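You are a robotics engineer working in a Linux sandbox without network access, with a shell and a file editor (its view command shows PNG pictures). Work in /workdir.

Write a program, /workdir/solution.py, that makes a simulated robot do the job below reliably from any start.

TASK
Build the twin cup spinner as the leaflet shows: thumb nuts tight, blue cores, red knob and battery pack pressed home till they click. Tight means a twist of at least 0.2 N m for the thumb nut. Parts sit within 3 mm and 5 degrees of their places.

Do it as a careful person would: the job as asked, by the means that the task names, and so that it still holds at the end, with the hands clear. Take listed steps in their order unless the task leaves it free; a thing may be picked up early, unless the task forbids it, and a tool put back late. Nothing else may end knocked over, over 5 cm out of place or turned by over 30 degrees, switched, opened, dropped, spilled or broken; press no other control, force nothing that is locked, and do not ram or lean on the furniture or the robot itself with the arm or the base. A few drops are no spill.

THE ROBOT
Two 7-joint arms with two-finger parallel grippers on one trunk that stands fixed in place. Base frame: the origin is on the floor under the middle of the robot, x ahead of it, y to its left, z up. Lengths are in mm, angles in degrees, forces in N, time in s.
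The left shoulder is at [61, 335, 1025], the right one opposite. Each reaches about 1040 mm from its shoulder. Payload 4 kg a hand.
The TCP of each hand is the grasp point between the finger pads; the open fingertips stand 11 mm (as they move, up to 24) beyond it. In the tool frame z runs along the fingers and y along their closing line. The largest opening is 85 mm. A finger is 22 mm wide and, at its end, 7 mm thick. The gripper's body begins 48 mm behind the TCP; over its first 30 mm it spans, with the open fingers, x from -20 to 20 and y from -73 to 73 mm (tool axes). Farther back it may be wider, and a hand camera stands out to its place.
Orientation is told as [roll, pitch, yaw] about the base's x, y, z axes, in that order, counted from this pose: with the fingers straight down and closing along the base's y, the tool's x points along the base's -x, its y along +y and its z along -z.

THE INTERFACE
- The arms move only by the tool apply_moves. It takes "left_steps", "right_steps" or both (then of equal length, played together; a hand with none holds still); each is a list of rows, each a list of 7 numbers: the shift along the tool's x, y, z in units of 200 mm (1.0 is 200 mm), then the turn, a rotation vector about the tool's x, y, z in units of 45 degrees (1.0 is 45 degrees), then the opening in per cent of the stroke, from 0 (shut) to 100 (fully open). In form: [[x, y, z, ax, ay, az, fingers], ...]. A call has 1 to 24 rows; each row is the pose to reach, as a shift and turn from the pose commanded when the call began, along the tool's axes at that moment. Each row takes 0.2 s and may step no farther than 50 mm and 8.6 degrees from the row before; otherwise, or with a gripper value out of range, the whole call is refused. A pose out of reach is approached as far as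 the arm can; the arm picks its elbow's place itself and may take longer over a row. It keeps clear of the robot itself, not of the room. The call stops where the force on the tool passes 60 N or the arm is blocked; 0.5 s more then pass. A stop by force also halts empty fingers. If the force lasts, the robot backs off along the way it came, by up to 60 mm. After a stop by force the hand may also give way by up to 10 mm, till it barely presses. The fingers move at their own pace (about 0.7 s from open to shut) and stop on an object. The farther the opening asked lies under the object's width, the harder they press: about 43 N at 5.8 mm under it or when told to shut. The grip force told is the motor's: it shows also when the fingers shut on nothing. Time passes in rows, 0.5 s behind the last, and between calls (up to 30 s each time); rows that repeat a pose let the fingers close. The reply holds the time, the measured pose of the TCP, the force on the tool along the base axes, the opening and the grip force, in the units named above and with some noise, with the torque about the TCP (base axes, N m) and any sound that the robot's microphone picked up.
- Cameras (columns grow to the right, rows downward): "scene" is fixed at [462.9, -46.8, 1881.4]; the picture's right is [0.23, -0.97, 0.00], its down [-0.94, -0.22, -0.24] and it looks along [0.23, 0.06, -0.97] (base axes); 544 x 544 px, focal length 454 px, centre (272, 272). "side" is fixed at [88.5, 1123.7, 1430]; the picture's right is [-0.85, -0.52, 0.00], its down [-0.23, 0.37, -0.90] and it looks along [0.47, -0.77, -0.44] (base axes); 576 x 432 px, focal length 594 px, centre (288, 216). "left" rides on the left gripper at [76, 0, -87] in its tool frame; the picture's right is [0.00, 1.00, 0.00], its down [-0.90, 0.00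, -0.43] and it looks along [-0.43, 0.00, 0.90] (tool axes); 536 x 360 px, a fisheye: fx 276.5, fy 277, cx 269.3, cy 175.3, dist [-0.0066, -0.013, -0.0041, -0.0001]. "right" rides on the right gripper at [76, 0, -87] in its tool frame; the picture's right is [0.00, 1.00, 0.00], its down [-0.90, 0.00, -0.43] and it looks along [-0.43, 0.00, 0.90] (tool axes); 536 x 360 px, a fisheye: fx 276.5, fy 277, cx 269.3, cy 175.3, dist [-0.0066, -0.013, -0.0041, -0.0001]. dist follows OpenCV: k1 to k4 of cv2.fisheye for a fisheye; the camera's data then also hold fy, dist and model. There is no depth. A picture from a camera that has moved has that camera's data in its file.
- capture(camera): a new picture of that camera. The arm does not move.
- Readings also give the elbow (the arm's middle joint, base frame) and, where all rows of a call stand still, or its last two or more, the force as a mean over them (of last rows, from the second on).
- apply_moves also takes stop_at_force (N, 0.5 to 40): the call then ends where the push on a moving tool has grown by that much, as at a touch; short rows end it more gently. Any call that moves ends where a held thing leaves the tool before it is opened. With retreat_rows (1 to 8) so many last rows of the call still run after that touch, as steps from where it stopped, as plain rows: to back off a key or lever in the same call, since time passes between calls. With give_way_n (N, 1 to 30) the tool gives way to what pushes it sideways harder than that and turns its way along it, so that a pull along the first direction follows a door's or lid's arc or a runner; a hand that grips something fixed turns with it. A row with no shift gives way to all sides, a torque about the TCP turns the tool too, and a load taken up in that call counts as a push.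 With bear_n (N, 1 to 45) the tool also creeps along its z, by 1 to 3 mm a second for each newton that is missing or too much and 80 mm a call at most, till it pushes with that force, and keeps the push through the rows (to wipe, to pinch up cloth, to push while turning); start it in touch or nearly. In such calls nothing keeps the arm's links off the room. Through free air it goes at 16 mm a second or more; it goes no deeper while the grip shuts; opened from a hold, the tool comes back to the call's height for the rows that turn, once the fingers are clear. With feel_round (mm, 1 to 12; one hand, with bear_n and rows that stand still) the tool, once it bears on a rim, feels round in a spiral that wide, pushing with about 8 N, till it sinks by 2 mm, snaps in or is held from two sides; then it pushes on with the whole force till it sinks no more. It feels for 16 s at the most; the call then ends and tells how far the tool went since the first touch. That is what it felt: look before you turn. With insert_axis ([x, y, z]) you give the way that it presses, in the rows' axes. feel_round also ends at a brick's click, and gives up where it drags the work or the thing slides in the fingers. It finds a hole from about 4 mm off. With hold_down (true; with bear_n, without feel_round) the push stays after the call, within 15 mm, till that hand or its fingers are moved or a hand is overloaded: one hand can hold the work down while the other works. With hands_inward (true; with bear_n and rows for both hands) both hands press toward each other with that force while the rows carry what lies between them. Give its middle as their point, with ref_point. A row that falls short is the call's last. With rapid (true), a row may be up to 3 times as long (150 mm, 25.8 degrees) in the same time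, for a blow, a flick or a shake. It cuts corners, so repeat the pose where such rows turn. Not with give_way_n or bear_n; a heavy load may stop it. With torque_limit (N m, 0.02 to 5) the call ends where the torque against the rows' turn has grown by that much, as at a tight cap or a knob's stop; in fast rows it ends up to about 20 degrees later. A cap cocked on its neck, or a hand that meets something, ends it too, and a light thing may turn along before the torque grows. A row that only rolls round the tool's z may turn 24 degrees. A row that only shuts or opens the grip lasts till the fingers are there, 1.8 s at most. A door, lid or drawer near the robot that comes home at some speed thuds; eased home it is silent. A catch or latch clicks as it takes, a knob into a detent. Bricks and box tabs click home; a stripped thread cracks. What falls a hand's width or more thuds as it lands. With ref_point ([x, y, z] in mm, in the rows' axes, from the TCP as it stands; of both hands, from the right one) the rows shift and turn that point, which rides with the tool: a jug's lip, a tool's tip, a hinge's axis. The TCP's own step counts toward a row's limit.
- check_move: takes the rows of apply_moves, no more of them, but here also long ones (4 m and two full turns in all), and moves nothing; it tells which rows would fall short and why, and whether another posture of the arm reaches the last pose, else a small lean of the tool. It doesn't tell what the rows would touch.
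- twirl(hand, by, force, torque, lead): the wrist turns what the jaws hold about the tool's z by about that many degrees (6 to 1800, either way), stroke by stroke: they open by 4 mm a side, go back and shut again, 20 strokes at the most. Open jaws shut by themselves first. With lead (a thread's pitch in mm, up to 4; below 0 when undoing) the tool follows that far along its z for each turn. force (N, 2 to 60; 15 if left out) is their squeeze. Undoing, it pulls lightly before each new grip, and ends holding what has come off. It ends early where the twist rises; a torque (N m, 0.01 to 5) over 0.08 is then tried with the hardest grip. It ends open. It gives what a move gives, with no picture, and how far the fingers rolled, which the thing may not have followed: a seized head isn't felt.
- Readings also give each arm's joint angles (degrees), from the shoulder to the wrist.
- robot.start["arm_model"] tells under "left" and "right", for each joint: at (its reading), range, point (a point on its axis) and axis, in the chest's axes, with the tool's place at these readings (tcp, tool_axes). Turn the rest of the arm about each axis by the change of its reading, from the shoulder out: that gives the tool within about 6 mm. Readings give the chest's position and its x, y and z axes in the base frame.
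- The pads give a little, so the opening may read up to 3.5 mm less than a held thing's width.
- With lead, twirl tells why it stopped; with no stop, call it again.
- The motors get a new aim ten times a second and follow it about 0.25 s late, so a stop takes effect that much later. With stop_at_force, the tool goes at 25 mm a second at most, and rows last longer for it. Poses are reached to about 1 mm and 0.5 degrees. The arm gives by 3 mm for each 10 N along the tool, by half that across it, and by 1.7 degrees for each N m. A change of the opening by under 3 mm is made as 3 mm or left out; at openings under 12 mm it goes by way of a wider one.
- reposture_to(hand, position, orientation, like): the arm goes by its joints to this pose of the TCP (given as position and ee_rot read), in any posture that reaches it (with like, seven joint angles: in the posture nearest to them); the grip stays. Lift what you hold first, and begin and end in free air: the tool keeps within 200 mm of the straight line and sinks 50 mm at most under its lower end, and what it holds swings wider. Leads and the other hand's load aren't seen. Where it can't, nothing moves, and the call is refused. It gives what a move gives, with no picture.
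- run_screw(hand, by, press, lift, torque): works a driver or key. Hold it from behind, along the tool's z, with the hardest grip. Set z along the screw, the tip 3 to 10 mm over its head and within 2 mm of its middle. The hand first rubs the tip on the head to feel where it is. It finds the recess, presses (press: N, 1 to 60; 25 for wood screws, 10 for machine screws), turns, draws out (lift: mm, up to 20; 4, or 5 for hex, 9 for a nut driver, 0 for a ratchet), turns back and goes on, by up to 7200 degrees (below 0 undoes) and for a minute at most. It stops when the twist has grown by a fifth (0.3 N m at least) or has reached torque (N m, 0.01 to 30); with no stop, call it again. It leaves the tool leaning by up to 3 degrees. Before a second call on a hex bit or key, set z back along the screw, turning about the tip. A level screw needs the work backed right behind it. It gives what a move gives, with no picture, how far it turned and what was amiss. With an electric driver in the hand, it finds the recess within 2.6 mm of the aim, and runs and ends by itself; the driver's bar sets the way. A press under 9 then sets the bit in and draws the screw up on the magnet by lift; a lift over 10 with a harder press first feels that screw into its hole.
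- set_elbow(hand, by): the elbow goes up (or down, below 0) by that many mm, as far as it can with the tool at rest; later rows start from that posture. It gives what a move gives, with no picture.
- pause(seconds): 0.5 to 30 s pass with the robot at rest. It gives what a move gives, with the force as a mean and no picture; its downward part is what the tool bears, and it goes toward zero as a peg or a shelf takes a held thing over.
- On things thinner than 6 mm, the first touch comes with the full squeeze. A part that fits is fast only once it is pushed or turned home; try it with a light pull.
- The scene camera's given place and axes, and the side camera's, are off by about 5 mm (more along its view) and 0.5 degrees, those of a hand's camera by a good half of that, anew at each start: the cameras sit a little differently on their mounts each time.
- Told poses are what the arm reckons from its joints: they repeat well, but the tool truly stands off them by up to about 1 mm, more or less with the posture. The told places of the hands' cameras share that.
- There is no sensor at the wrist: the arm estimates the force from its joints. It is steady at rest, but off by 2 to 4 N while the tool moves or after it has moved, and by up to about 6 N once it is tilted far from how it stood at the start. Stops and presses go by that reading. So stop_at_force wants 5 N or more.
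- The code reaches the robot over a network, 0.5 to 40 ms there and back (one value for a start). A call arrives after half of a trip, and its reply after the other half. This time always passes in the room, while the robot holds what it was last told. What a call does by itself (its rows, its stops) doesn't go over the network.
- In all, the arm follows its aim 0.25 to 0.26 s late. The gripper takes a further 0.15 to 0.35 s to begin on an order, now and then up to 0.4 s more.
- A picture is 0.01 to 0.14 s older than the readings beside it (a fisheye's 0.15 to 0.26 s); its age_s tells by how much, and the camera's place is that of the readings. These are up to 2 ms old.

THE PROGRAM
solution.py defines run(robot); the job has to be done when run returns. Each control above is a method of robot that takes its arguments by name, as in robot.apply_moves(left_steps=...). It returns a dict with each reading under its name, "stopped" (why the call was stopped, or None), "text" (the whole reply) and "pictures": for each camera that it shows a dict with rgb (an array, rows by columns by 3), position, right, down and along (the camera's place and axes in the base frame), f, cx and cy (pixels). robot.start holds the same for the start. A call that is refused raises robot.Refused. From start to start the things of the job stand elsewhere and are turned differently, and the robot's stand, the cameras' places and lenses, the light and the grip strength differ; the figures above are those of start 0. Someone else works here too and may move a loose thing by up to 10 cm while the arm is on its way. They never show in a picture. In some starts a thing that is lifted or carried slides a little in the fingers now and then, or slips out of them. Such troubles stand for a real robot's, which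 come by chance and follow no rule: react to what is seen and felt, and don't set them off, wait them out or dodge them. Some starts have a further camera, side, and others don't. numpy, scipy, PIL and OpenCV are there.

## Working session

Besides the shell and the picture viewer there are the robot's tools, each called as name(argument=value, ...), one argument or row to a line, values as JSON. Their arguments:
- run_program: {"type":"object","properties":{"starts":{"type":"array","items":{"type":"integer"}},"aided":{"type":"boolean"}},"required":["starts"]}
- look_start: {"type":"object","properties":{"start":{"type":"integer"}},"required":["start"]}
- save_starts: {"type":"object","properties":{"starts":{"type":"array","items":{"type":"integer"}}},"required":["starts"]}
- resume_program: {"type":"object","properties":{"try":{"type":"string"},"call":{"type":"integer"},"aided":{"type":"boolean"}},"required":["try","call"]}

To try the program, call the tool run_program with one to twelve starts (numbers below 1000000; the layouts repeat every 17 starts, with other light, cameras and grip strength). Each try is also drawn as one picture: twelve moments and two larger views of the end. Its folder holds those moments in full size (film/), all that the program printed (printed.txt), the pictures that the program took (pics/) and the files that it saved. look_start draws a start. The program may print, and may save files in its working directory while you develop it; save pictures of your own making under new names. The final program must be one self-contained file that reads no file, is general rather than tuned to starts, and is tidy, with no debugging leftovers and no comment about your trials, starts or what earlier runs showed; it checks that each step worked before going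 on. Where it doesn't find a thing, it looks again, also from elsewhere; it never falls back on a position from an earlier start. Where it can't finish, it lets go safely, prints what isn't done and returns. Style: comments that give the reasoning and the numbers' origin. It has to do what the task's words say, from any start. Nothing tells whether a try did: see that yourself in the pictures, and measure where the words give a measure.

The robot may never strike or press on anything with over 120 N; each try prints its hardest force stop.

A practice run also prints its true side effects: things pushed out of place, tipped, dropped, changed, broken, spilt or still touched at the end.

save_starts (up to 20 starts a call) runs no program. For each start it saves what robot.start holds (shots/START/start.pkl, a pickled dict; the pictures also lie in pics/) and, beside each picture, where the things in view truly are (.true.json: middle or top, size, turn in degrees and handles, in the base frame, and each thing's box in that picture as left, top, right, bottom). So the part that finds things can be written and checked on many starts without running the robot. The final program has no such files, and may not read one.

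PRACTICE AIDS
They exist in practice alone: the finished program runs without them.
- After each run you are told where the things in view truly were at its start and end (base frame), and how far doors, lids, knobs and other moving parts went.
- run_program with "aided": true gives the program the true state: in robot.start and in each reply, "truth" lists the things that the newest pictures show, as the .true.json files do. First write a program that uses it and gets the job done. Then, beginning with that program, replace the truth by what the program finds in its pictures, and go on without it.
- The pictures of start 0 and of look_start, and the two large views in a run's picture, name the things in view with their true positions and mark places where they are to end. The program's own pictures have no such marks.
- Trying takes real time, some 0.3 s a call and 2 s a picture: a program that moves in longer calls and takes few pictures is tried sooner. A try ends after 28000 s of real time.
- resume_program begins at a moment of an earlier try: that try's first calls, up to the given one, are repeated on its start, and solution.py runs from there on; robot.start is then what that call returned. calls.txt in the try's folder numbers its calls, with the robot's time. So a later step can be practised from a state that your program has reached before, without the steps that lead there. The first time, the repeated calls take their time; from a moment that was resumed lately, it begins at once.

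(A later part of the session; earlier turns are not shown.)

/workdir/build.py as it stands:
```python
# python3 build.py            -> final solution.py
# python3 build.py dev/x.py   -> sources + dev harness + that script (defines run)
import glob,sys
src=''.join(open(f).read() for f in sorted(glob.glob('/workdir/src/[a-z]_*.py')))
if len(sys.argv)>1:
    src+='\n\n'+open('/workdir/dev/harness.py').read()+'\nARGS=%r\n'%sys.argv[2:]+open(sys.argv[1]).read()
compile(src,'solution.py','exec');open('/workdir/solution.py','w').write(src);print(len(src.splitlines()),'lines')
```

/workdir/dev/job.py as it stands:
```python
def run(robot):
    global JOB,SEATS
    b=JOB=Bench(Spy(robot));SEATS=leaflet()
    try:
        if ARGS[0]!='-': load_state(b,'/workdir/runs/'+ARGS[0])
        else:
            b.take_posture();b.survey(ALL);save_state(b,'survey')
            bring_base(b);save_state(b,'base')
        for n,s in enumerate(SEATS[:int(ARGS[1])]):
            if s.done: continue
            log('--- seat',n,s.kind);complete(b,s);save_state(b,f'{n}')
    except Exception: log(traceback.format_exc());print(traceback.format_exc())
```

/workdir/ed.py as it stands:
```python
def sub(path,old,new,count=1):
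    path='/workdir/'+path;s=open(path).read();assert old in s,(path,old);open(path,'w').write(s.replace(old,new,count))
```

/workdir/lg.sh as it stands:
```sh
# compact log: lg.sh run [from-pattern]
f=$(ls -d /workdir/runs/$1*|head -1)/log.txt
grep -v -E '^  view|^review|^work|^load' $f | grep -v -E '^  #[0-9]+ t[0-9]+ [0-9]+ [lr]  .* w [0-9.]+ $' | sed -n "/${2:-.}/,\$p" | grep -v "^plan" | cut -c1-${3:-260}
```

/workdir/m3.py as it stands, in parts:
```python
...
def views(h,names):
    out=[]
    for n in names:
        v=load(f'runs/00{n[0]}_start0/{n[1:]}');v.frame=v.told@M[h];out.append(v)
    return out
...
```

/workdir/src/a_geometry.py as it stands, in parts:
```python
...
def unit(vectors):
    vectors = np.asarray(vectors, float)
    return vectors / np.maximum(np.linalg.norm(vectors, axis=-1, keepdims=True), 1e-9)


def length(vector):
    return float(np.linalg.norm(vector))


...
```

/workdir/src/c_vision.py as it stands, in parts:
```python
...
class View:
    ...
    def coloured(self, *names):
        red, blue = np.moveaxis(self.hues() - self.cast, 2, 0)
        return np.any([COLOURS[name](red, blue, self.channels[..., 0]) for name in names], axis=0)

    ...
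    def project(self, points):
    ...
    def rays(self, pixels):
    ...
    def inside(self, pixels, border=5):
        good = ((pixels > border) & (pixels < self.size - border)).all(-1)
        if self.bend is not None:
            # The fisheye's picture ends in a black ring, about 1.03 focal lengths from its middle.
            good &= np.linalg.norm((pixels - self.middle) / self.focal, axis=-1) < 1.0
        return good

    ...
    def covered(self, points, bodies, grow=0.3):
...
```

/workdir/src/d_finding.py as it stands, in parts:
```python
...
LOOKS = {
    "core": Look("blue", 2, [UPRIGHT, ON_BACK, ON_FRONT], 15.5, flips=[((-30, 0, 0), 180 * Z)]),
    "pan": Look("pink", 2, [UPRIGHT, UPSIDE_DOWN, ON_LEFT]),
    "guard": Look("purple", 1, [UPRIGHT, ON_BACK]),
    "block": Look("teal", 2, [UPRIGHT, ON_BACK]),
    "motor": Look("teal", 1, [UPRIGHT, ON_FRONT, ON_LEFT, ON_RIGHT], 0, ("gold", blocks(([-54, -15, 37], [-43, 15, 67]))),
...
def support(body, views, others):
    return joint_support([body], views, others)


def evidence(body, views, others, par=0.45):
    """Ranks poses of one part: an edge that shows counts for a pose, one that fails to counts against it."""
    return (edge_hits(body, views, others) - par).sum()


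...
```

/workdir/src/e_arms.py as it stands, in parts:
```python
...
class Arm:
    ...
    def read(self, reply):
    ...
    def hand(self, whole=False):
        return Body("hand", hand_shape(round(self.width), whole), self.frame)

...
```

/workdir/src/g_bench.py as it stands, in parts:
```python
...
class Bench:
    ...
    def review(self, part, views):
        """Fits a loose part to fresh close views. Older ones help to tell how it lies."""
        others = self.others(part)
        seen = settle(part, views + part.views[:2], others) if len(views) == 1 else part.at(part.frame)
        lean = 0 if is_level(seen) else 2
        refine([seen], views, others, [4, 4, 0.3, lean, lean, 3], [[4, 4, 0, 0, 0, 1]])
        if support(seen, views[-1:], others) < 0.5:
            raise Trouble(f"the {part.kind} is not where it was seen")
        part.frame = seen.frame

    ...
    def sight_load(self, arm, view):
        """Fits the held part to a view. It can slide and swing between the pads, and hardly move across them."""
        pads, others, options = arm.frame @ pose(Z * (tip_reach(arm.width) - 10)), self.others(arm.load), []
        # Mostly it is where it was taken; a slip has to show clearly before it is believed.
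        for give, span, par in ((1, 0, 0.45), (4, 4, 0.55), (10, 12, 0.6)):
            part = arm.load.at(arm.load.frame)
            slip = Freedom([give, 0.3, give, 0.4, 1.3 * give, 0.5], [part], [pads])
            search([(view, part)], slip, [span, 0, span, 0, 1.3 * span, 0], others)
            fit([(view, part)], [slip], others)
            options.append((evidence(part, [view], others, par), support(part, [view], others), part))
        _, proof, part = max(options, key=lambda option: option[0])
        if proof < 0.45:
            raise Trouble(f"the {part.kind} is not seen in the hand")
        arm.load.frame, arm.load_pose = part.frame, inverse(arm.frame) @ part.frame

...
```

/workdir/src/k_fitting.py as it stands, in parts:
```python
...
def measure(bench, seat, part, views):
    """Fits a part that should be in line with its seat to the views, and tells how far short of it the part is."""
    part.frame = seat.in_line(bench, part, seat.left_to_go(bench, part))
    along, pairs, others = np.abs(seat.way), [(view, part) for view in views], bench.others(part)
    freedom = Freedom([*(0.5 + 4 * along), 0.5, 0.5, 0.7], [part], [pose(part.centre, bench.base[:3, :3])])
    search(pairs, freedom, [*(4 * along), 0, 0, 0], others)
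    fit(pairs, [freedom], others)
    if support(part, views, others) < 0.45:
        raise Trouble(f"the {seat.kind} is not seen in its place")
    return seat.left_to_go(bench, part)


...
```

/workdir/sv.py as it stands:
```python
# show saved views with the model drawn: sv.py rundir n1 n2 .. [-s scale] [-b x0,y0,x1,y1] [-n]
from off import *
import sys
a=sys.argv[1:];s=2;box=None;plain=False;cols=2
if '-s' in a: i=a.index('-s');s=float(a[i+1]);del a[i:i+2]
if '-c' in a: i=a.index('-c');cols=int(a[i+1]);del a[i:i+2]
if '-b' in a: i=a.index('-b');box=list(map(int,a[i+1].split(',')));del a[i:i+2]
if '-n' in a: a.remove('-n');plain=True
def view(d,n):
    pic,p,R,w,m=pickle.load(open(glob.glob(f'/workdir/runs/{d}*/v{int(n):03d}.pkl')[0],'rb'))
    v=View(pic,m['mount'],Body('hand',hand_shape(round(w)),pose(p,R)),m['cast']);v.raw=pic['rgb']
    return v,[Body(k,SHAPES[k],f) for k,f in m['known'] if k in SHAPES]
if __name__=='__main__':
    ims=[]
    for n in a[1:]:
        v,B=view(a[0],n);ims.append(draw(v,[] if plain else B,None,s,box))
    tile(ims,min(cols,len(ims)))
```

View /workdir/v/b.png

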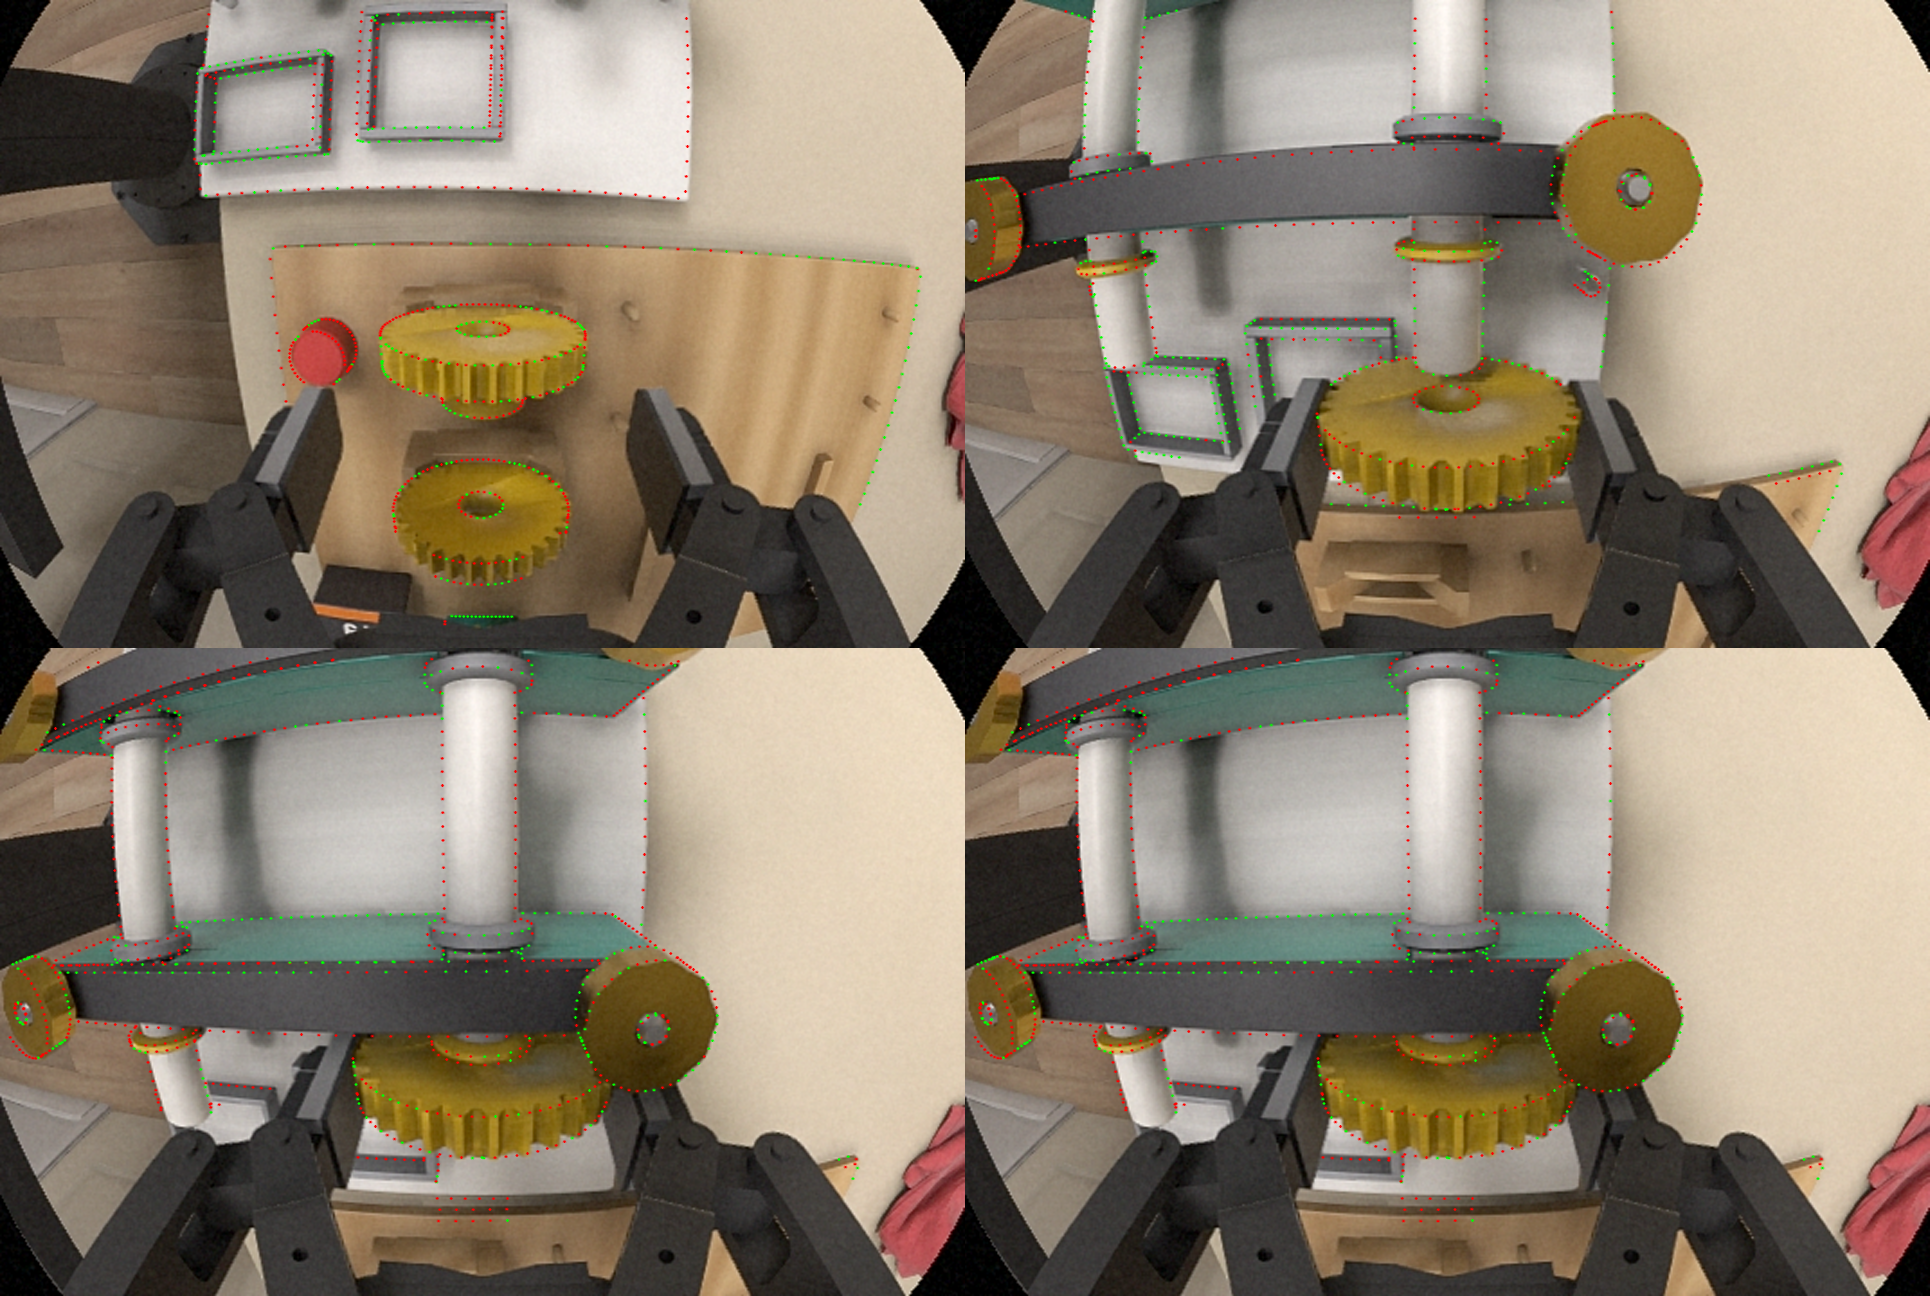

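View /workdir/v/a.png

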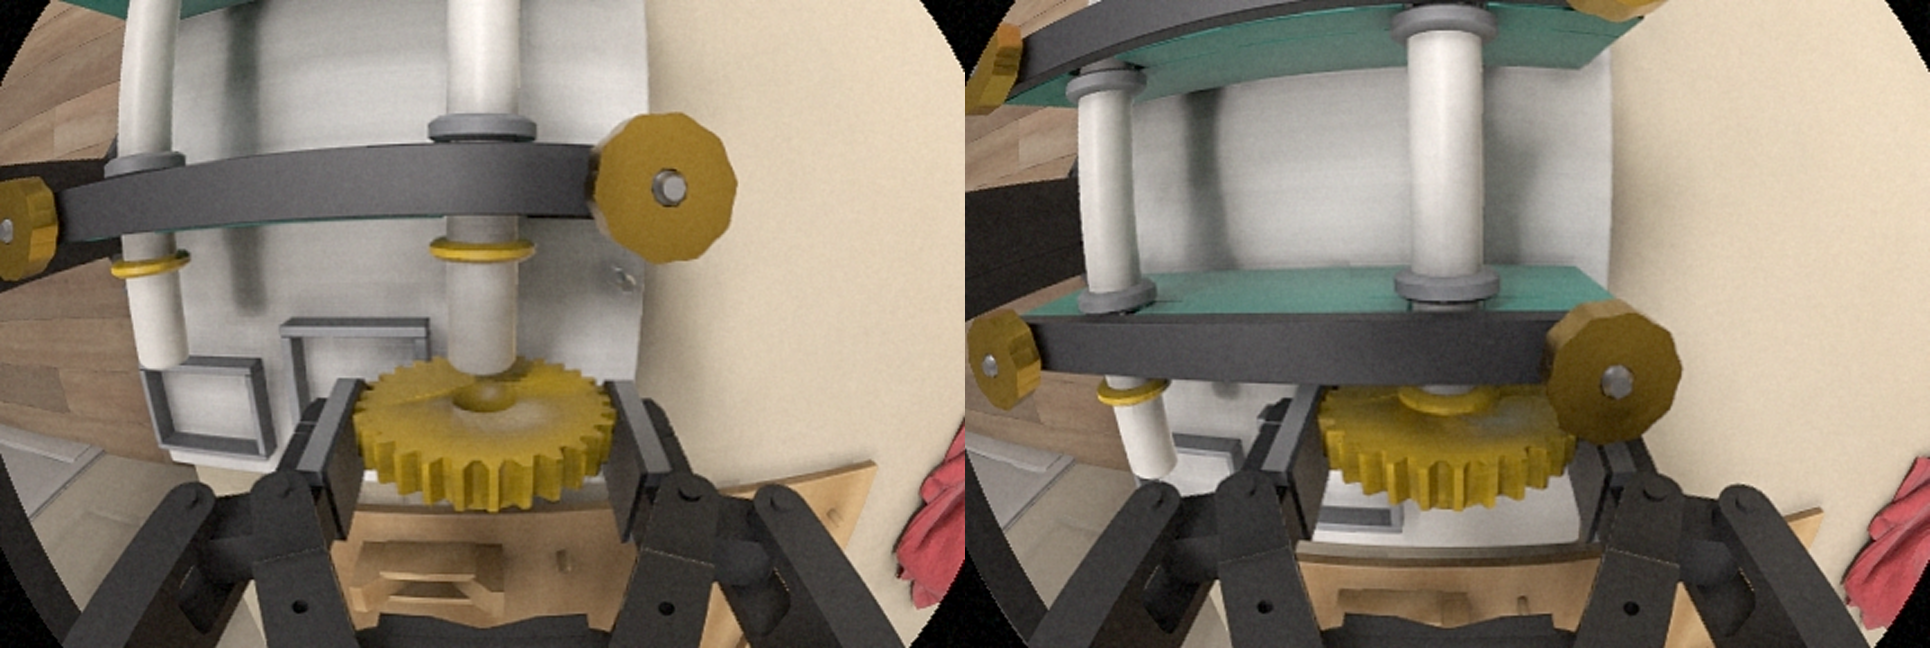

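```bash
cd /workdir && python3 - <<'EOF'
from ed import sub
sub('src/d_finding.py','''def evidence(body, views, others, par=0.45):''','''def shows(view, part, others):
    """Whether a close view bears a part out: by its edges or, where teeth or shade spoil those, by its colour too."""
    proof, points = support(part, [view], others), part.skin
    points = points[view.inside(view.project(points))]
    nearer = points + 1.5 * unit(view.place - points)
    points = points[~view.covered(nearer, [part, view.hand] + [body for body in others if body is not part])]
    colour = view.read(np.float32(view.coloured(*LOOKS[part.kind].colours)), view.project(points)[None]) if len(points) else [0]
    return proof > 0.48 or proof > 0.28 and np.mean(colour) > 0.55


def evidence(body, views, others, par=0.45):''')
sub('src/g_bench.py','''        if support(seen, views[-1:], others) < 0.5:''','''        if not shows(views[-1], seen, others):''')
sub('src/g_bench.py','''            options.append((evidence(part, [view], others, par), support(part, [view], others), part))
        _, proof, part = max(options, key=lambda option: option[0])
        if proof < 0.45:''','''            options.append((evidence(part, [view], others, par), part))
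        part = max(options, key=lambda option: option[0])[1]
        if not shows(view, part, others):''')
sub('src/k_fitting.py','''    if support(part, views, others) < 0.45:''','''    if not any(shows(view, part, others) for view in views):''')
EOF
cat > t7.py <<'EOF'
# support and colour share of each known part in saved views: t7.py run n1 n2 ...
from sv import *
def colour(view,part,others):
    points = part.skin
    points = points[view.inside(view.project(points))]
    nearer = points + 1.5 * unit(view.place - points)
    points = points[~view.covered(nearer, [part, view.hand] + [body for body in others if body is not part])]
    return (view.read(np.float32(view.coloured(*LOOKS[part.kind].colours)), view.project(points)[None]).mean() if len(points) else 0),len(points)
for n in sys.argv[2:]:
    v,B=view(sys.argv[1],n)
    print(n,*['%s %.2f c%.2f/%d;'%(p.kind,support(p,[v],B),*colour(v,p,B)) for p in B if p.kind in LOOKS and length(p.centre-v.hand.place)<90])
EOF
python3 build.py dev/job.py 022_start0/state_11.pkl 30; python3 t7.py 022 20 21 22 25 26 27 28 29
```

```text
2139 lines
20 nut 0.77 c0.62/25;
21 bar 0.35 c0.81/241; nut 0.00 c0.00/0; nut 0.70 c0.66/25;
22 nut 0.72 c0.59/25;
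25 gear 0.48 c0.79/34;
26 gear 0.46 c0.65/19; gear 0.57 c0.81/29;
27 bar 0.44 c0.67/168; nut 0.23 c0.53/15; gear 0.43 c0.60/20;
28 block 0.00 c0.00/0; bar 0.23 c0.72/169; nut 0.42 c0.40/15; gear 0.45 c0.66/18;
29 block 0.63 c0.76/39; bar 0.52 c0.82/225; nut 0.59 c0.23/21; gear 0.40 c0.66/11;
```

resume_program(
  try="022_start0",
  call=431,
)

```text
start 0: the program ran to its end; ended at 1036 s after 37 calls; force stops 0; side effects: tt gear1 is still touched; picture: runs/023_start0/film.png
truly, at the start (base frame, mm): spinner base middle [718.0, 40.0, 790.0], turned -89.0 degrees; pink drip pan middle [645.0, 444.0, 757.0], turned -92.0 degrees; bearing block middle [752.0, -177.0, 778.0], turned -90.0 degrees; clamp bar middle [752.0, -277.0, 762.0], turned -90.0 degrees; white arbor middle [798.0, 374.0, 771.0], turned -111.0 degrees; yellow gear middle [617.0, -184.0, 796.0], turned 92.0 degrees; pink drip pan middle [641.0, 314.0, 757.0], turned -92.0 degrees; bearing block middle [752.0, -227.0, 778.0], turned -90.0 degrees; clamp bar middle [752.0, -324.0, 762.0], turned -90.0 degrees; white arbor middle [853.0, 372.0, 771.0], turned -111.0 degrees; yellow gear middle [617.0, -249.0, 796.0], turned 92.0 degrees; spinner motor middle [617.0, -361.0, 791.0], turned -90.0 degrees; gear guard middle [754.0, -382.0, 801.0], turned -90.0 degrees; blue cup core middle [725.0, 437.0, 792.0], turned 114.0 degrees; blue cup core middle [721.0, 317.0, 792.0], turned 112.0 degrees; thumb nut middle [581.0, 471.0, 755.0], turned -92.0 degrees
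truly, at the end (base frame, mm): spinner base middle [601.0, 30.0, 790.0], turned -91.0 degrees; pink drip pan middle [558.0, 134.0, 765.0], turned -91.0 degrees; bearing block middle [601.0, 64.0, 786.0], turned -91.0 degrees; clamp bar middle [601.0, 65.0, 820.0], turned -91.0 degrees; white arbor middle [556.0, 55.0, 808.0], turned -1.0 degrees; yellow gear middle [643.0, -44.0, 807.0], turned -1.0 degrees; pink drip pan middle [648.0, 132.0, 765.0], turned -91.0 degrees; bearing block middle [599.0, -16.0, 786.0], turned -91.0 degrees; clamp bar middle [600.0, -15.0, 820.0], turned -91.0 degrees; white arbor middle [646.0, 53.0, 808.0], turned -1.0 degrees; yellow gear middle [554.0, -43.0, 808.0], turned -7.0 degrees; spinner motor middle [617.0, -361.0, 791.0], turned -90.0 degrees; gear guard middle [781.0, -467.0, 793.0], turned -90.0 degrees; blue cup core middle [725.0, 437.0, 792.0], turned 178.0 degrees; blue cup core middle [721.0, 317.0, 792.0], turned 178.0 degrees; thumb nut middle [676.0, -17.0, 831.0], turned -155.0 degrees
Traceback (most recent call last):
  File "solution.py", line 2138, in run
    log('--- seat',n,s.kind);complete(b,s);save_state(b,f'{n}')
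                             ~~~~~~~~^^^^^
  File "solution.py", line 2038, in complete
    fit_part(bench, seat)
    ~~~~~~~~^^^^^^^^^^^^^
  File "solution.py", line 1973, in fit_part
    insert(bench, arm, seat)
    ~~~~~~^^^^^^^^^^^^^^^^^^
  File "solution.py", line 1925, in insert
    left = slide_home(bench, arm, seat)
  File "solution.py", line 1904, in slide_home
    return sight(bench, arm, seat)
  File "solution.py", line 2102, in g
    try: r=f(*a,**k)
           ~^^^^^^^^
  File "solution.py", line 1854, in sight
    bench.sight_load(arm, view)
    ~~~~~~~~~~~~~~~~^^^^^^^^^^^
  File "solution.py", line 2102, in g
    try: r=f(*a,**k)
           ~^^^^^^^^
  File "solution.py", line 1491, in sight_load
    raise Trouble(f"the {part.kind} is not seen in the hand")
<run_path>.Trouble: the gear is not seen in the hand
```

```bash
cd /workdir && sh lg.sh 023
```

```text
--- seat 12 gear
  #437 t994 6 r {'stop_at_force': 10} 617.7 -181.9 808.8 | 0.0 10.0 -89.6 F -0.9 -0.5 0.4 w 76.4 
sight gear left 45.05 [-0.    0.05 -1.34] [ 0.    0.11 -0.05] host [-0.16 -0.23 -0.06] [-0.    0.05 -0.25]
sight gear left 35.74 [-0.    0.62 -0.16] [-0.    0.38  0.04] host [-0.53 -0.19 -0.02] [ 0.    0.06 -0.37]
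  #447 t1009 15 r {'stop_at_force': 8} 644.6 -42.1 822.1 | 0.0 9.3 -91.1 F -1.8 -2.1 -1.5 w 62.3 stopped in row 15 (right hand): FORCE; 
measure gear left 1.30 [-0.   -0.05 -0.02] [-0.   -0.07  0.17] 0.42/73
sight gear left 1.30 [-0.   -0.05 -0.02] [-0.   -0.07  0.17] host [-0.64 -0.17  0.  ] [-0.    0.04 -0.33]
measure gear left 0.43 [ 0.   -0.19 -0.14] [-0.   -0.17  0.48] 0.74/117
=== STATE 12 call 452 t 1014 real 61
--- seat 13 gear
  #457 t1021 6 r {'stop_at_force': 10} 619.0 -246.8 806.5 | 0.0 9.7 -89.8 F -0.2 -1.1 -0.1 w 76.8 
sight gear left 44.59 [0.   1.21 0.93] [-0.   -0.43 -0.48] host [-0.11 -0.07 -0.01] [ 0.    0.05 -0.22]
sight gear left 34.96 [-0.    0.6   0.62] [ 0.    0.37 -0.01] host [ 0.75 -0.15 -0.01] [-0.    0.04 -0.28]
  #467 t1036 15 r {'stop_at_force': 8} 554.6 -40.5 817.7 | -0.2 9.5 -91.0 F -1.4 -1.9 -0.5 w 61.9 stopped in row 15 (right hand): FORCE; 
TROUBLE in sight_load the gear is not seen in the hand
TROUBLE in sight the gear is not seen in the hand
Traceback (most recent call last):
  File "solution.py", line 2138, in run
    log('--- seat',n,s.kind);complete(b,s);save_state(b,f'{n}')
                             ~~~~~~~~^^^^^
  File "solution.py", line 2038, in complete
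    fit_part(bench, seat)
    ~~~~~~~~^^^^^^^^^^^^^
  File "solution.py", line 1973, in fit_part
    insert(bench, arm, seat)
    ~~~~~~^^^^^^^^^^^^^^^^^^
  File "solution.py", line 1925, in insert
    left = slide_home(bench, arm, seat)
  File "solution.py", line 1904, in slide_home
    return sight(bench, arm, seat)
  File "solution.py", line 2102, in g
    try: r=f(*a,**k)
           ~^^^^^^^^
  File "solution.py", line 1854, in sight
    bench.sight_load(arm, view)
    ~~~~~~~~~~~~~~~~^^^^^^^^^^^
  File "solution.py", line 2102, in g
    try: r=f(*a,**k)
           ~^^^^^^^^
  File "solution.py", line 1491, in sight_load
    raise Trouble(f"the {part.kind} is not seen in the hand")
<run_path>.Trouble: the gear is not seen in the hand
```

```bash
cd /workdir && export OMP_NUM_THREADS=1 && ls runs/023_start0/v*.pkl | tail -1; python3 t7.py 023 3 4 5 6 9 10 11; python3 sv.py 023 5 6 10 11 -s 1.8 -c 2
```

```text
runs/023_start0/v011.pkl
3 bar 0.39 c0.61/168; nut 0.29 c0.53/15; gear 0.52 c0.61/20;
4 block 0.00 c0.00/0; bar 0.62 c0.78/169; nut 0.60 c0.46/15; gear 0.47 c0.61/18;
5 block 0.45 c0.77/50; bar 0.56 c0.85/229; nut 0.70 c0.31/21; gear 0.42 c0.59/11;
6 bar 0.72 c0.95/164; nut 0.62 c0.45/15; gear 0.65 c0.53/25;
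9 bar 0.35 c0.81/168; nut 0.56 c0.73/19; gear 0.40 c0.60/20;
10 block 0.00 c0.00/0; bar 0.13 c0.83/169; nut 0.43 c0.64/17; gear 0.48 c0.54/18;
11 block 0.50 c0.80/55; bar 0.72 c0.80/230; nut 0.36 c0.46/21; gear 0.56 c0.48/17; gear 0.44 c0.50/11;
```

View /workdir/v/a.png

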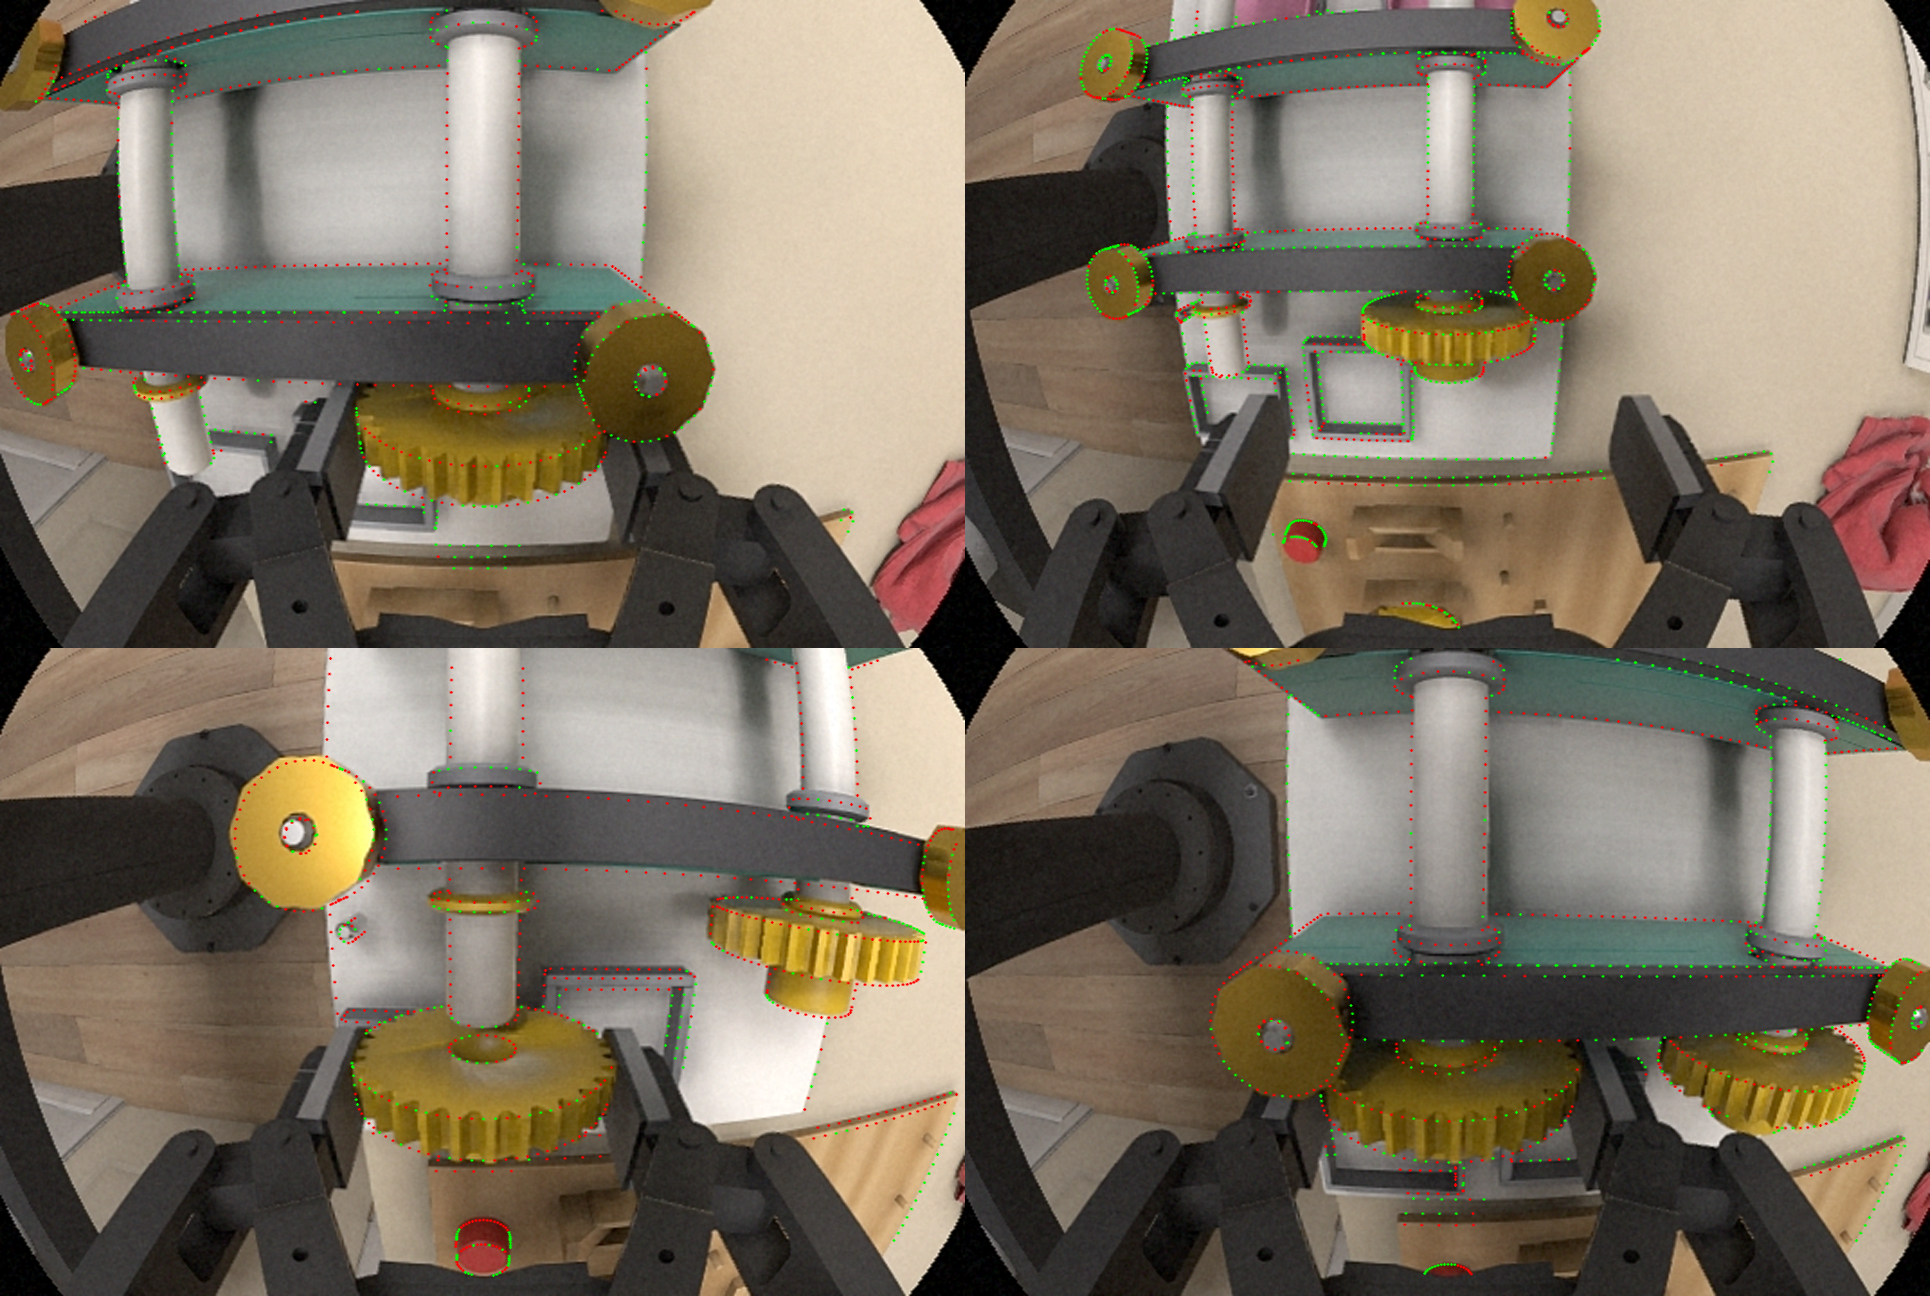

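```bash
cd /workdir && export OMP_NUM_THREADS=1 && python3 - <<'EOF'
s=open('/workdir/src/d_finding.py').read()
a=s.index('def shows(');b=s.index('def evidence(')
s=s[:a]+'''def colour_share(view, part, others):
    """How much of what the view should show of a part, its rim aside, is of the part's colour."""
    pixels = np.mgrid[:view.size[0]:3, :view.size[1]:3].reshape(2, -1).T
    pixels = pixels[view.inside(pixels)]
    points = view.place + view.rays(pixels) * length(part.centre - view.place)
    keep = view.covered(2 * points - view.place, [part], -1.5)
    keep[keep] = ~view.covered(points[keep], [view.hand] + [body for body in others if body is not part])
    return view.coloured(*LOOKS[part.kind].colours)[pixels[keep, 1], pixels[keep, 0]].sum() / (keep.sum() + 1)


def shows(view, part, others):
    """Whether a close view bears a part out: by its edges or, where teeth or shade spoil those, by its colour too."""
    proof = support(part, [view], others)
    return proof > 0.48 or proof > 0.28 and colour_share(view, part, others) > 0.6


'''+s[b:]
open('/workdir/src/d_finding.py','w').write(s)
EOF
cat > t7.py <<'EOF'
# support and colour share of each known part in saved views: t7.py run n1 n2 ...
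from sv import *
for n in sys.argv[2:]:
    v,B=view(sys.argv[1],n)
    print(n,*['%s %.2f c%.2f;'%(p.kind,support(p,[v],B),colour_share(v,p,B)) for p in B if p.kind in LOOKS and length(p.centre-v.hand.place)<90])
EOF
python3 build.py dev/job.py 022_start0/state_11.pkl 30; python3 t7.py 023 3 4 5 6 9 10 11;  python3 t7.py 022 3 4 5 6 9 10 11
```

```text
2145 lines
3 bar 0.39 c0.88; nut 0.29 c0.93; gear 0.52 c0.92;
4 block 0.00 c0.00; bar 0.62 c0.89; nut 0.60 c0.99; gear 0.47 c0.91;
5 block 0.45 c0.81; bar 0.56 c0.90; nut 0.70 c0.81; gear 0.42 c0.97;
6 bar 0.72 c0.85; nut 0.62 c0.96; gear 0.65 c0.92;
9 bar 0.35 c0.91; nut 0.56 c1.00; gear 0.40 c0.92;
10 block 0.00 c0.00; bar 0.13 c0.91; nut 0.43 c0.98; gear 0.48 c0.90;
11 block 0.50 c0.87; bar 0.72 c0.91; nut 0.36 c0.95; gear 0.56 c0.93; gear 0.44 c0.75;
3 arbor 0.58 c0.39; nut 0.75 c0.89;
4 arbor 0.38 c0.32; nut 0.69 c0.66;
5 arbor 0.59 c0.26; bar 0.51 c0.84; nut 0.73 c0.51;
6 nut 0.67 c0.29;
9
10 nut 0.62 c0.72; nut 0.56 c0.91;
11 nut 0.69 c0.05;
```

resume_program(
  try="022_start0",
  call=431,
)

```text
start 0: the program ran to its end; ended at 1101 s after 76 calls; force stops 0; side effects: tt core1 is still touched; picture: runs/024_start0/film.png
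truly, at the start (base frame, mm): spinner base middle [718.0, 40.0, 790.0], turned -89.0 degrees; pink drip pan middle [645.0, 444.0, 757.0], turned -92.0 degrees; bearing block middle [752.0, -177.0, 778.0], turned -90.0 degrees; clamp bar middle [752.0, -277.0, 762.0], turned -90.0 degrees; white arbor middle [798.0, 374.0, 771.0], turned -111.0 degrees; yellow gear middle [617.0, -184.0, 796.0], turned 92.0 degrees; pink drip pan middle [641.0, 314.0, 757.0], turned -92.0 degrees; bearing block middle [752.0, -227.0, 778.0], turned -90.0 degrees; clamp bar middle [752.0, -324.0, 762.0], turned -90.0 degrees; white arbor middle [853.0, 372.0, 771.0], turned -111.0 degrees; yellow gear middle [617.0, -249.0, 796.0], turned 92.0 degrees; spinner motor middle [617.0, -361.0, 791.0], turned -90.0 degrees; gear guard middle [754.0, -382.0, 801.0], turned -90.0 degrees; blue cup core middle [725.0, 437.0, 792.0], turned 114.0 degrees; blue cup core middle [721.0, 317.0, 792.0], turned 112.0 degrees; thumb nut middle [581.0, 471.0, 755.0], turned -92.0 degrees
truly, at the end (base frame, mm): spinner base middle [601.0, 30.0, 790.0], turned -91.0 degrees; pink drip pan middle [558.0, 134.0, 765.0], turned -91.0 degrees; bearing block middle [601.0, 64.0, 786.0], turned -91.0 degrees; clamp bar middle [601.0, 65.0, 820.0], turned -91.0 degrees; white arbor middle [556.0, 55.0, 808.0], turned -1.0 degrees; yellow gear middle [645.0, -46.0, 807.0], turned 176.0 degrees; pink drip pan middle [648.0, 132.0, 765.0], turned -91.0 degrees; bearing block middle [600.0, -16.0, 786.0], turned -91.0 degrees; clamp bar middle [600.0, -15.0, 820.0], turned -91.0 degrees; white arbor middle [646.0, 52.0, 808.0], turned -3.0 degrees; yellow gear middle [555.0, -43.0, 807.0], turned 5.0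 degrees; spinner motor middle [617.0, -361.0, 791.0], turned -90.0 degrees; gear guard middle [781.0, -467.0, 793.0], turned -90.0 degrees; blue cup core middle [725.0, 437.0, 792.0], turned 178.0 degrees; blue cup core middle [647.0, 156.0, 810.0], turned -94.0 degrees; thumb nut middle [676.0, -17.0, 831.0], turned -155.0 degrees
Traceback (most recent call last):
  File "solution.py", line 2144, in run
    log('--- seat',n,s.kind);complete(b,s);save_state(b,f'{n}')
                             ~~~~~~~~^^^^^
  File "solution.py", line 2044, in complete
    fit_part(bench, seat)
    ~~~~~~~~^^^^^^^^^^^^^
  File "solution.py", line 1981, in fit_part
    press_home(bench, arm, seat)
    ~~~~~~~~~~^^^^^^^^^^^^^^^^^^
  File "solution.py", line 1967, in press_home
    bench.right.move(shifted(bench.right.frame, 30 * Z), pace=6)
    ~~~~~~~~~~~~~~~~^^^^^^^^^^^^^^^^^^^^^^^^^^^^^^^^^^^^^^^^^^^^
  File "solution.py", line 1165, in move
    drive({self: poses + poses[-1:] * rest})
    ~~~~~^^^^^^^^^^^^^^^^^^^^^^^^^^^^^^^^^^^
  File "solution.py", line 1193, in drive
    raise Trouble(f"the {arm.name} arm fell short of a pose")
<run_path>.Trouble: the right arm fell short of a pose
```

```bash
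cd /workdir && sh lg.sh 024 'seat 13'
```

```text
--- seat 13 gear
  #457 t1021 6 r {'stop_at_force': 10} 618.5 -246.8 807.3 | 0.3 10.1 -89.8 F -0.7 -1.5 -0.2 w 76.8 
sight gear left 42.35 [-0.    1.18  0.36] [-0.   -0.89  0.25] host [ 0.5  -0.18 -0.04] [-0.    0.03 -0.21]
sight gear left 36.66 [ 0.   -0.11  0.32] [-0.    0.18 -0.26] host [ 0.53 -0.23 -0.05] [ 0.    0.06 -0.27]
  #467 t1036 15 r {'stop_at_force': 8} 555.4 -40.6 820.4 | -0.3 10.2 -91.1 F -1.5 -2.3 -0.2 w 62.3 stopped in row 15 (right hand): FORCE; 
measure gear left 1.62 [-0.    0.24  0.07] [ 0.    0.04 -0.3 ] 0.46/72
sight gear left 1.62 [-0.    0.24  0.07] [ 0.    0.04 -0.3 ] host [-0.6   0.01  0.01] [ 0.    0.04 -0.18]
  #469 t1040 9 r {'stop_at_force': 12} 553.4 -85.2 820.1 | 0.2 10.4 -91.1 F -0.5 -1.6 -0.8 w 62.3 
sight gear left 43.06 [0.   0.44 0.56] [ 0.   -0.14  0.02] host [-1.22  0.05  0.04] [-0.   -0.02 -0.05]
sight gear left 35.56 [ 0.   -0.25  0.99] [-0.    0.08 -0.25] host [-0.73  0.21  0.1 ] [ 0.   -0.11  0.14]
  #475 t1047 15 r {'stop_at_force': 8} 555.5 -40.7 819.1 | 0.0 10.2 -90.2 F -1.1 -2.0 0.8 w 62.3 stopped in row 15 (right hand): FORCE; 
measure gear left 0.81 [-0.    0.19 -0.01] [-0.    0.03 -0.06] 0.47/69
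sight gear left 0.81 [-0.    0.19 -0.01] [-0.    0.03 -0.06] host [-0.73  0.15  0.07] [ 0.   -0.1   0.17]
measure gear left 0.00 [-0.    0.18 -0.09] [-0.   -0.18 -0.38] 0.73/120
=== STATE 13 call 480 t 1052 real 121
--- seat 14 core
  #486 t1064 6 l {'stop_at_force': 10} 721.3 314.4 803.9 | -0.2 -0.1 88.4 F -1.4 1.0 -2.0 w 70.3 
sight core left 50.50 [ 0.    2.54 -2.2 ] [ 0.   -0.28  0.4 ] host [-2.92 -0.15  0.02] [ 0.   -0.06  0.13]
sight core left 44.37 [ 0.   -0.27  1.09] [ 0.   -0.41 -0.1 ] host [-2.06 -0.17  0.02] [ 0.   -0.03  0.11]
  #496 t1080 18 l {'stop_at_force': 8} 647.6 152.2 821.5 | 0.2 -0.6 88.8 F -0.7 3.6 -0.9 w 55.9 
sight core left -5.24 [ 0.   -0.04 -0.79] [-0.    0.21 -0.13] host [-2.06 -0.19  0.05] [-0.    0.01  0.08]
  #500 t1088 10 r {'stop_at_force': 8} 599.5 -89.9 780.0 | -0.3 -0.4 90.0 F -2.1 -1.2 2.5 w 0.0 
  #501 t1089 3 r {'bear_n': 30, 'hold_down': True} 599.5 -89.8 779.8 | -0.3 -0.2 89.9 F -12.3 -5.5 28.4 w 0.0 
     >> ['right_still pressing with: 30']
  #502 t1092 11 l {'stop_at_force': 10} 647.2 151.8 822.2 | 0.1 -0.6 88.8 F -0.3 4.3 -1.6 w 55.9 stopped in row 9 (left hand): FORCE; 
     >> ['right_still pressing with: 30']
press [-0.3  4.3 -1.6] -5.647951658502884 False
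  #503 t1095 11 l {'stop_at_force': 10} 647.1 151.7 822.3 | 0.2 -1.0 89.1 F 0.1 4.3 -1.9 w 55.9 stopped in row 11 (left hand): FORCE; 
     >> ['right_still pressing with: 30']
press [ 0.1  4.3 -1.9] -5.657382507668583 False
  #504 t1098 11 l {'stop_at_force': 10} 646.7 151.7 822.4 | -0.2 -0.7 89.1 F -0.1 3.0 -2.8 w 55.9 stopped in row 11 (left hand): FORCE; 
     >> ['right_still pressing with: 30']
press [-0.1  3.  -2.8] -5.734032631951328 False
     >> ['right_still pressing with: 30']
sight core left -5.15 [-0.   -0.59  0.56] [-0.    0.25  0.06] host [-2.05 -0.29  0.02] [ 0.   -0.03  0.2 ]
after press [ 2.1  0.3 -3.5] -5.149925649681983
Traceback (most recent call last):
  File "solution.py", line 2144, in run
    log('--- seat',n,s.kind);complete(b,s);save_state(b,f'{n}')
                             ~~~~~~~~^^^^^
  File "solution.py", line 2044, in complete
    fit_part(bench, seat)
    ~~~~~~~~^^^^^^^^^^^^^
  File "solution.py", line 1981, in fit_part
    press_home(bench, arm, seat)
    ~~~~~~~~~~^^^^^^^^^^^^^^^^^^
  File "solution.py", line 1967, in press_home
    bench.right.move(shifted(bench.right.frame, 30 * Z), pace=6)
    ~~~~~~~~~~~~~~~~^^^^^^^^^^^^^^^^^^^^^^^^^^^^^^^^^^^^^^^^^^^^
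  File "solution.py", line 1165, in move
    drive({self: poses + poses[-1:] * rest})
    ~~~~~^^^^^^^^^^^^^^^^^^^^^^^^^^^^^^^^^^^
  File "solution.py", line 1193, in drive
    raise Trouble(f"the {arm.name} arm fell short of a pose")
<run_path>.Trouble: the right arm fell short of a pose
```

```bash
cd /workdir && export OMP_NUM_THREADS=1 && sed -n '/--- seat 14/,$p' runs/024_start0/log.txt | grep -E 'view|plan|#50[5-9]' | cut -c1-200; python3 sv.py 024 18 19 20 21 -s 1.8 -c 2
```

```text
plan core left cost -1.0 w 55.9 open 70/64 at [-28.  -0.  -7.] | lean 0 roll -92 far 667 | lean 0 roll -91 far 623 0.2s
plan core left cost -0.8 w 55.9 open 70/64 at [-28.  -0.  -7.] | lean 0 roll -92 far 678 | lean 0 roll -91 far 623 0.1s
  view 16 left
review core [720.49 286.94 791.54] y-91.7 t0.0 moved [ 0.08 -0.2   0.01] [-0. -0. -0.] 0.81/204 0.2s
  view 17 left
review core [720.17 286.76 791.34] y-91.8 t0.0 moved [ 0.19 -0.31 -0.2 ] [ 0.   -0.   -0.15] 0.71/202 0.0s
  view 18 left
  view 19 left
  view 20 left
  #505 t1098 1 l  646.2 152.2 822.4 | -0.3 -0.7 89.1 F 2.1 0.3 -3.5 w 55.9 
  view 21 left
  #507 t1101 6 r  599.1 -90.1 790.6 | -0.2 -0.5 90.0 F -0.8 -0.5 0.3 w 0.0 
```

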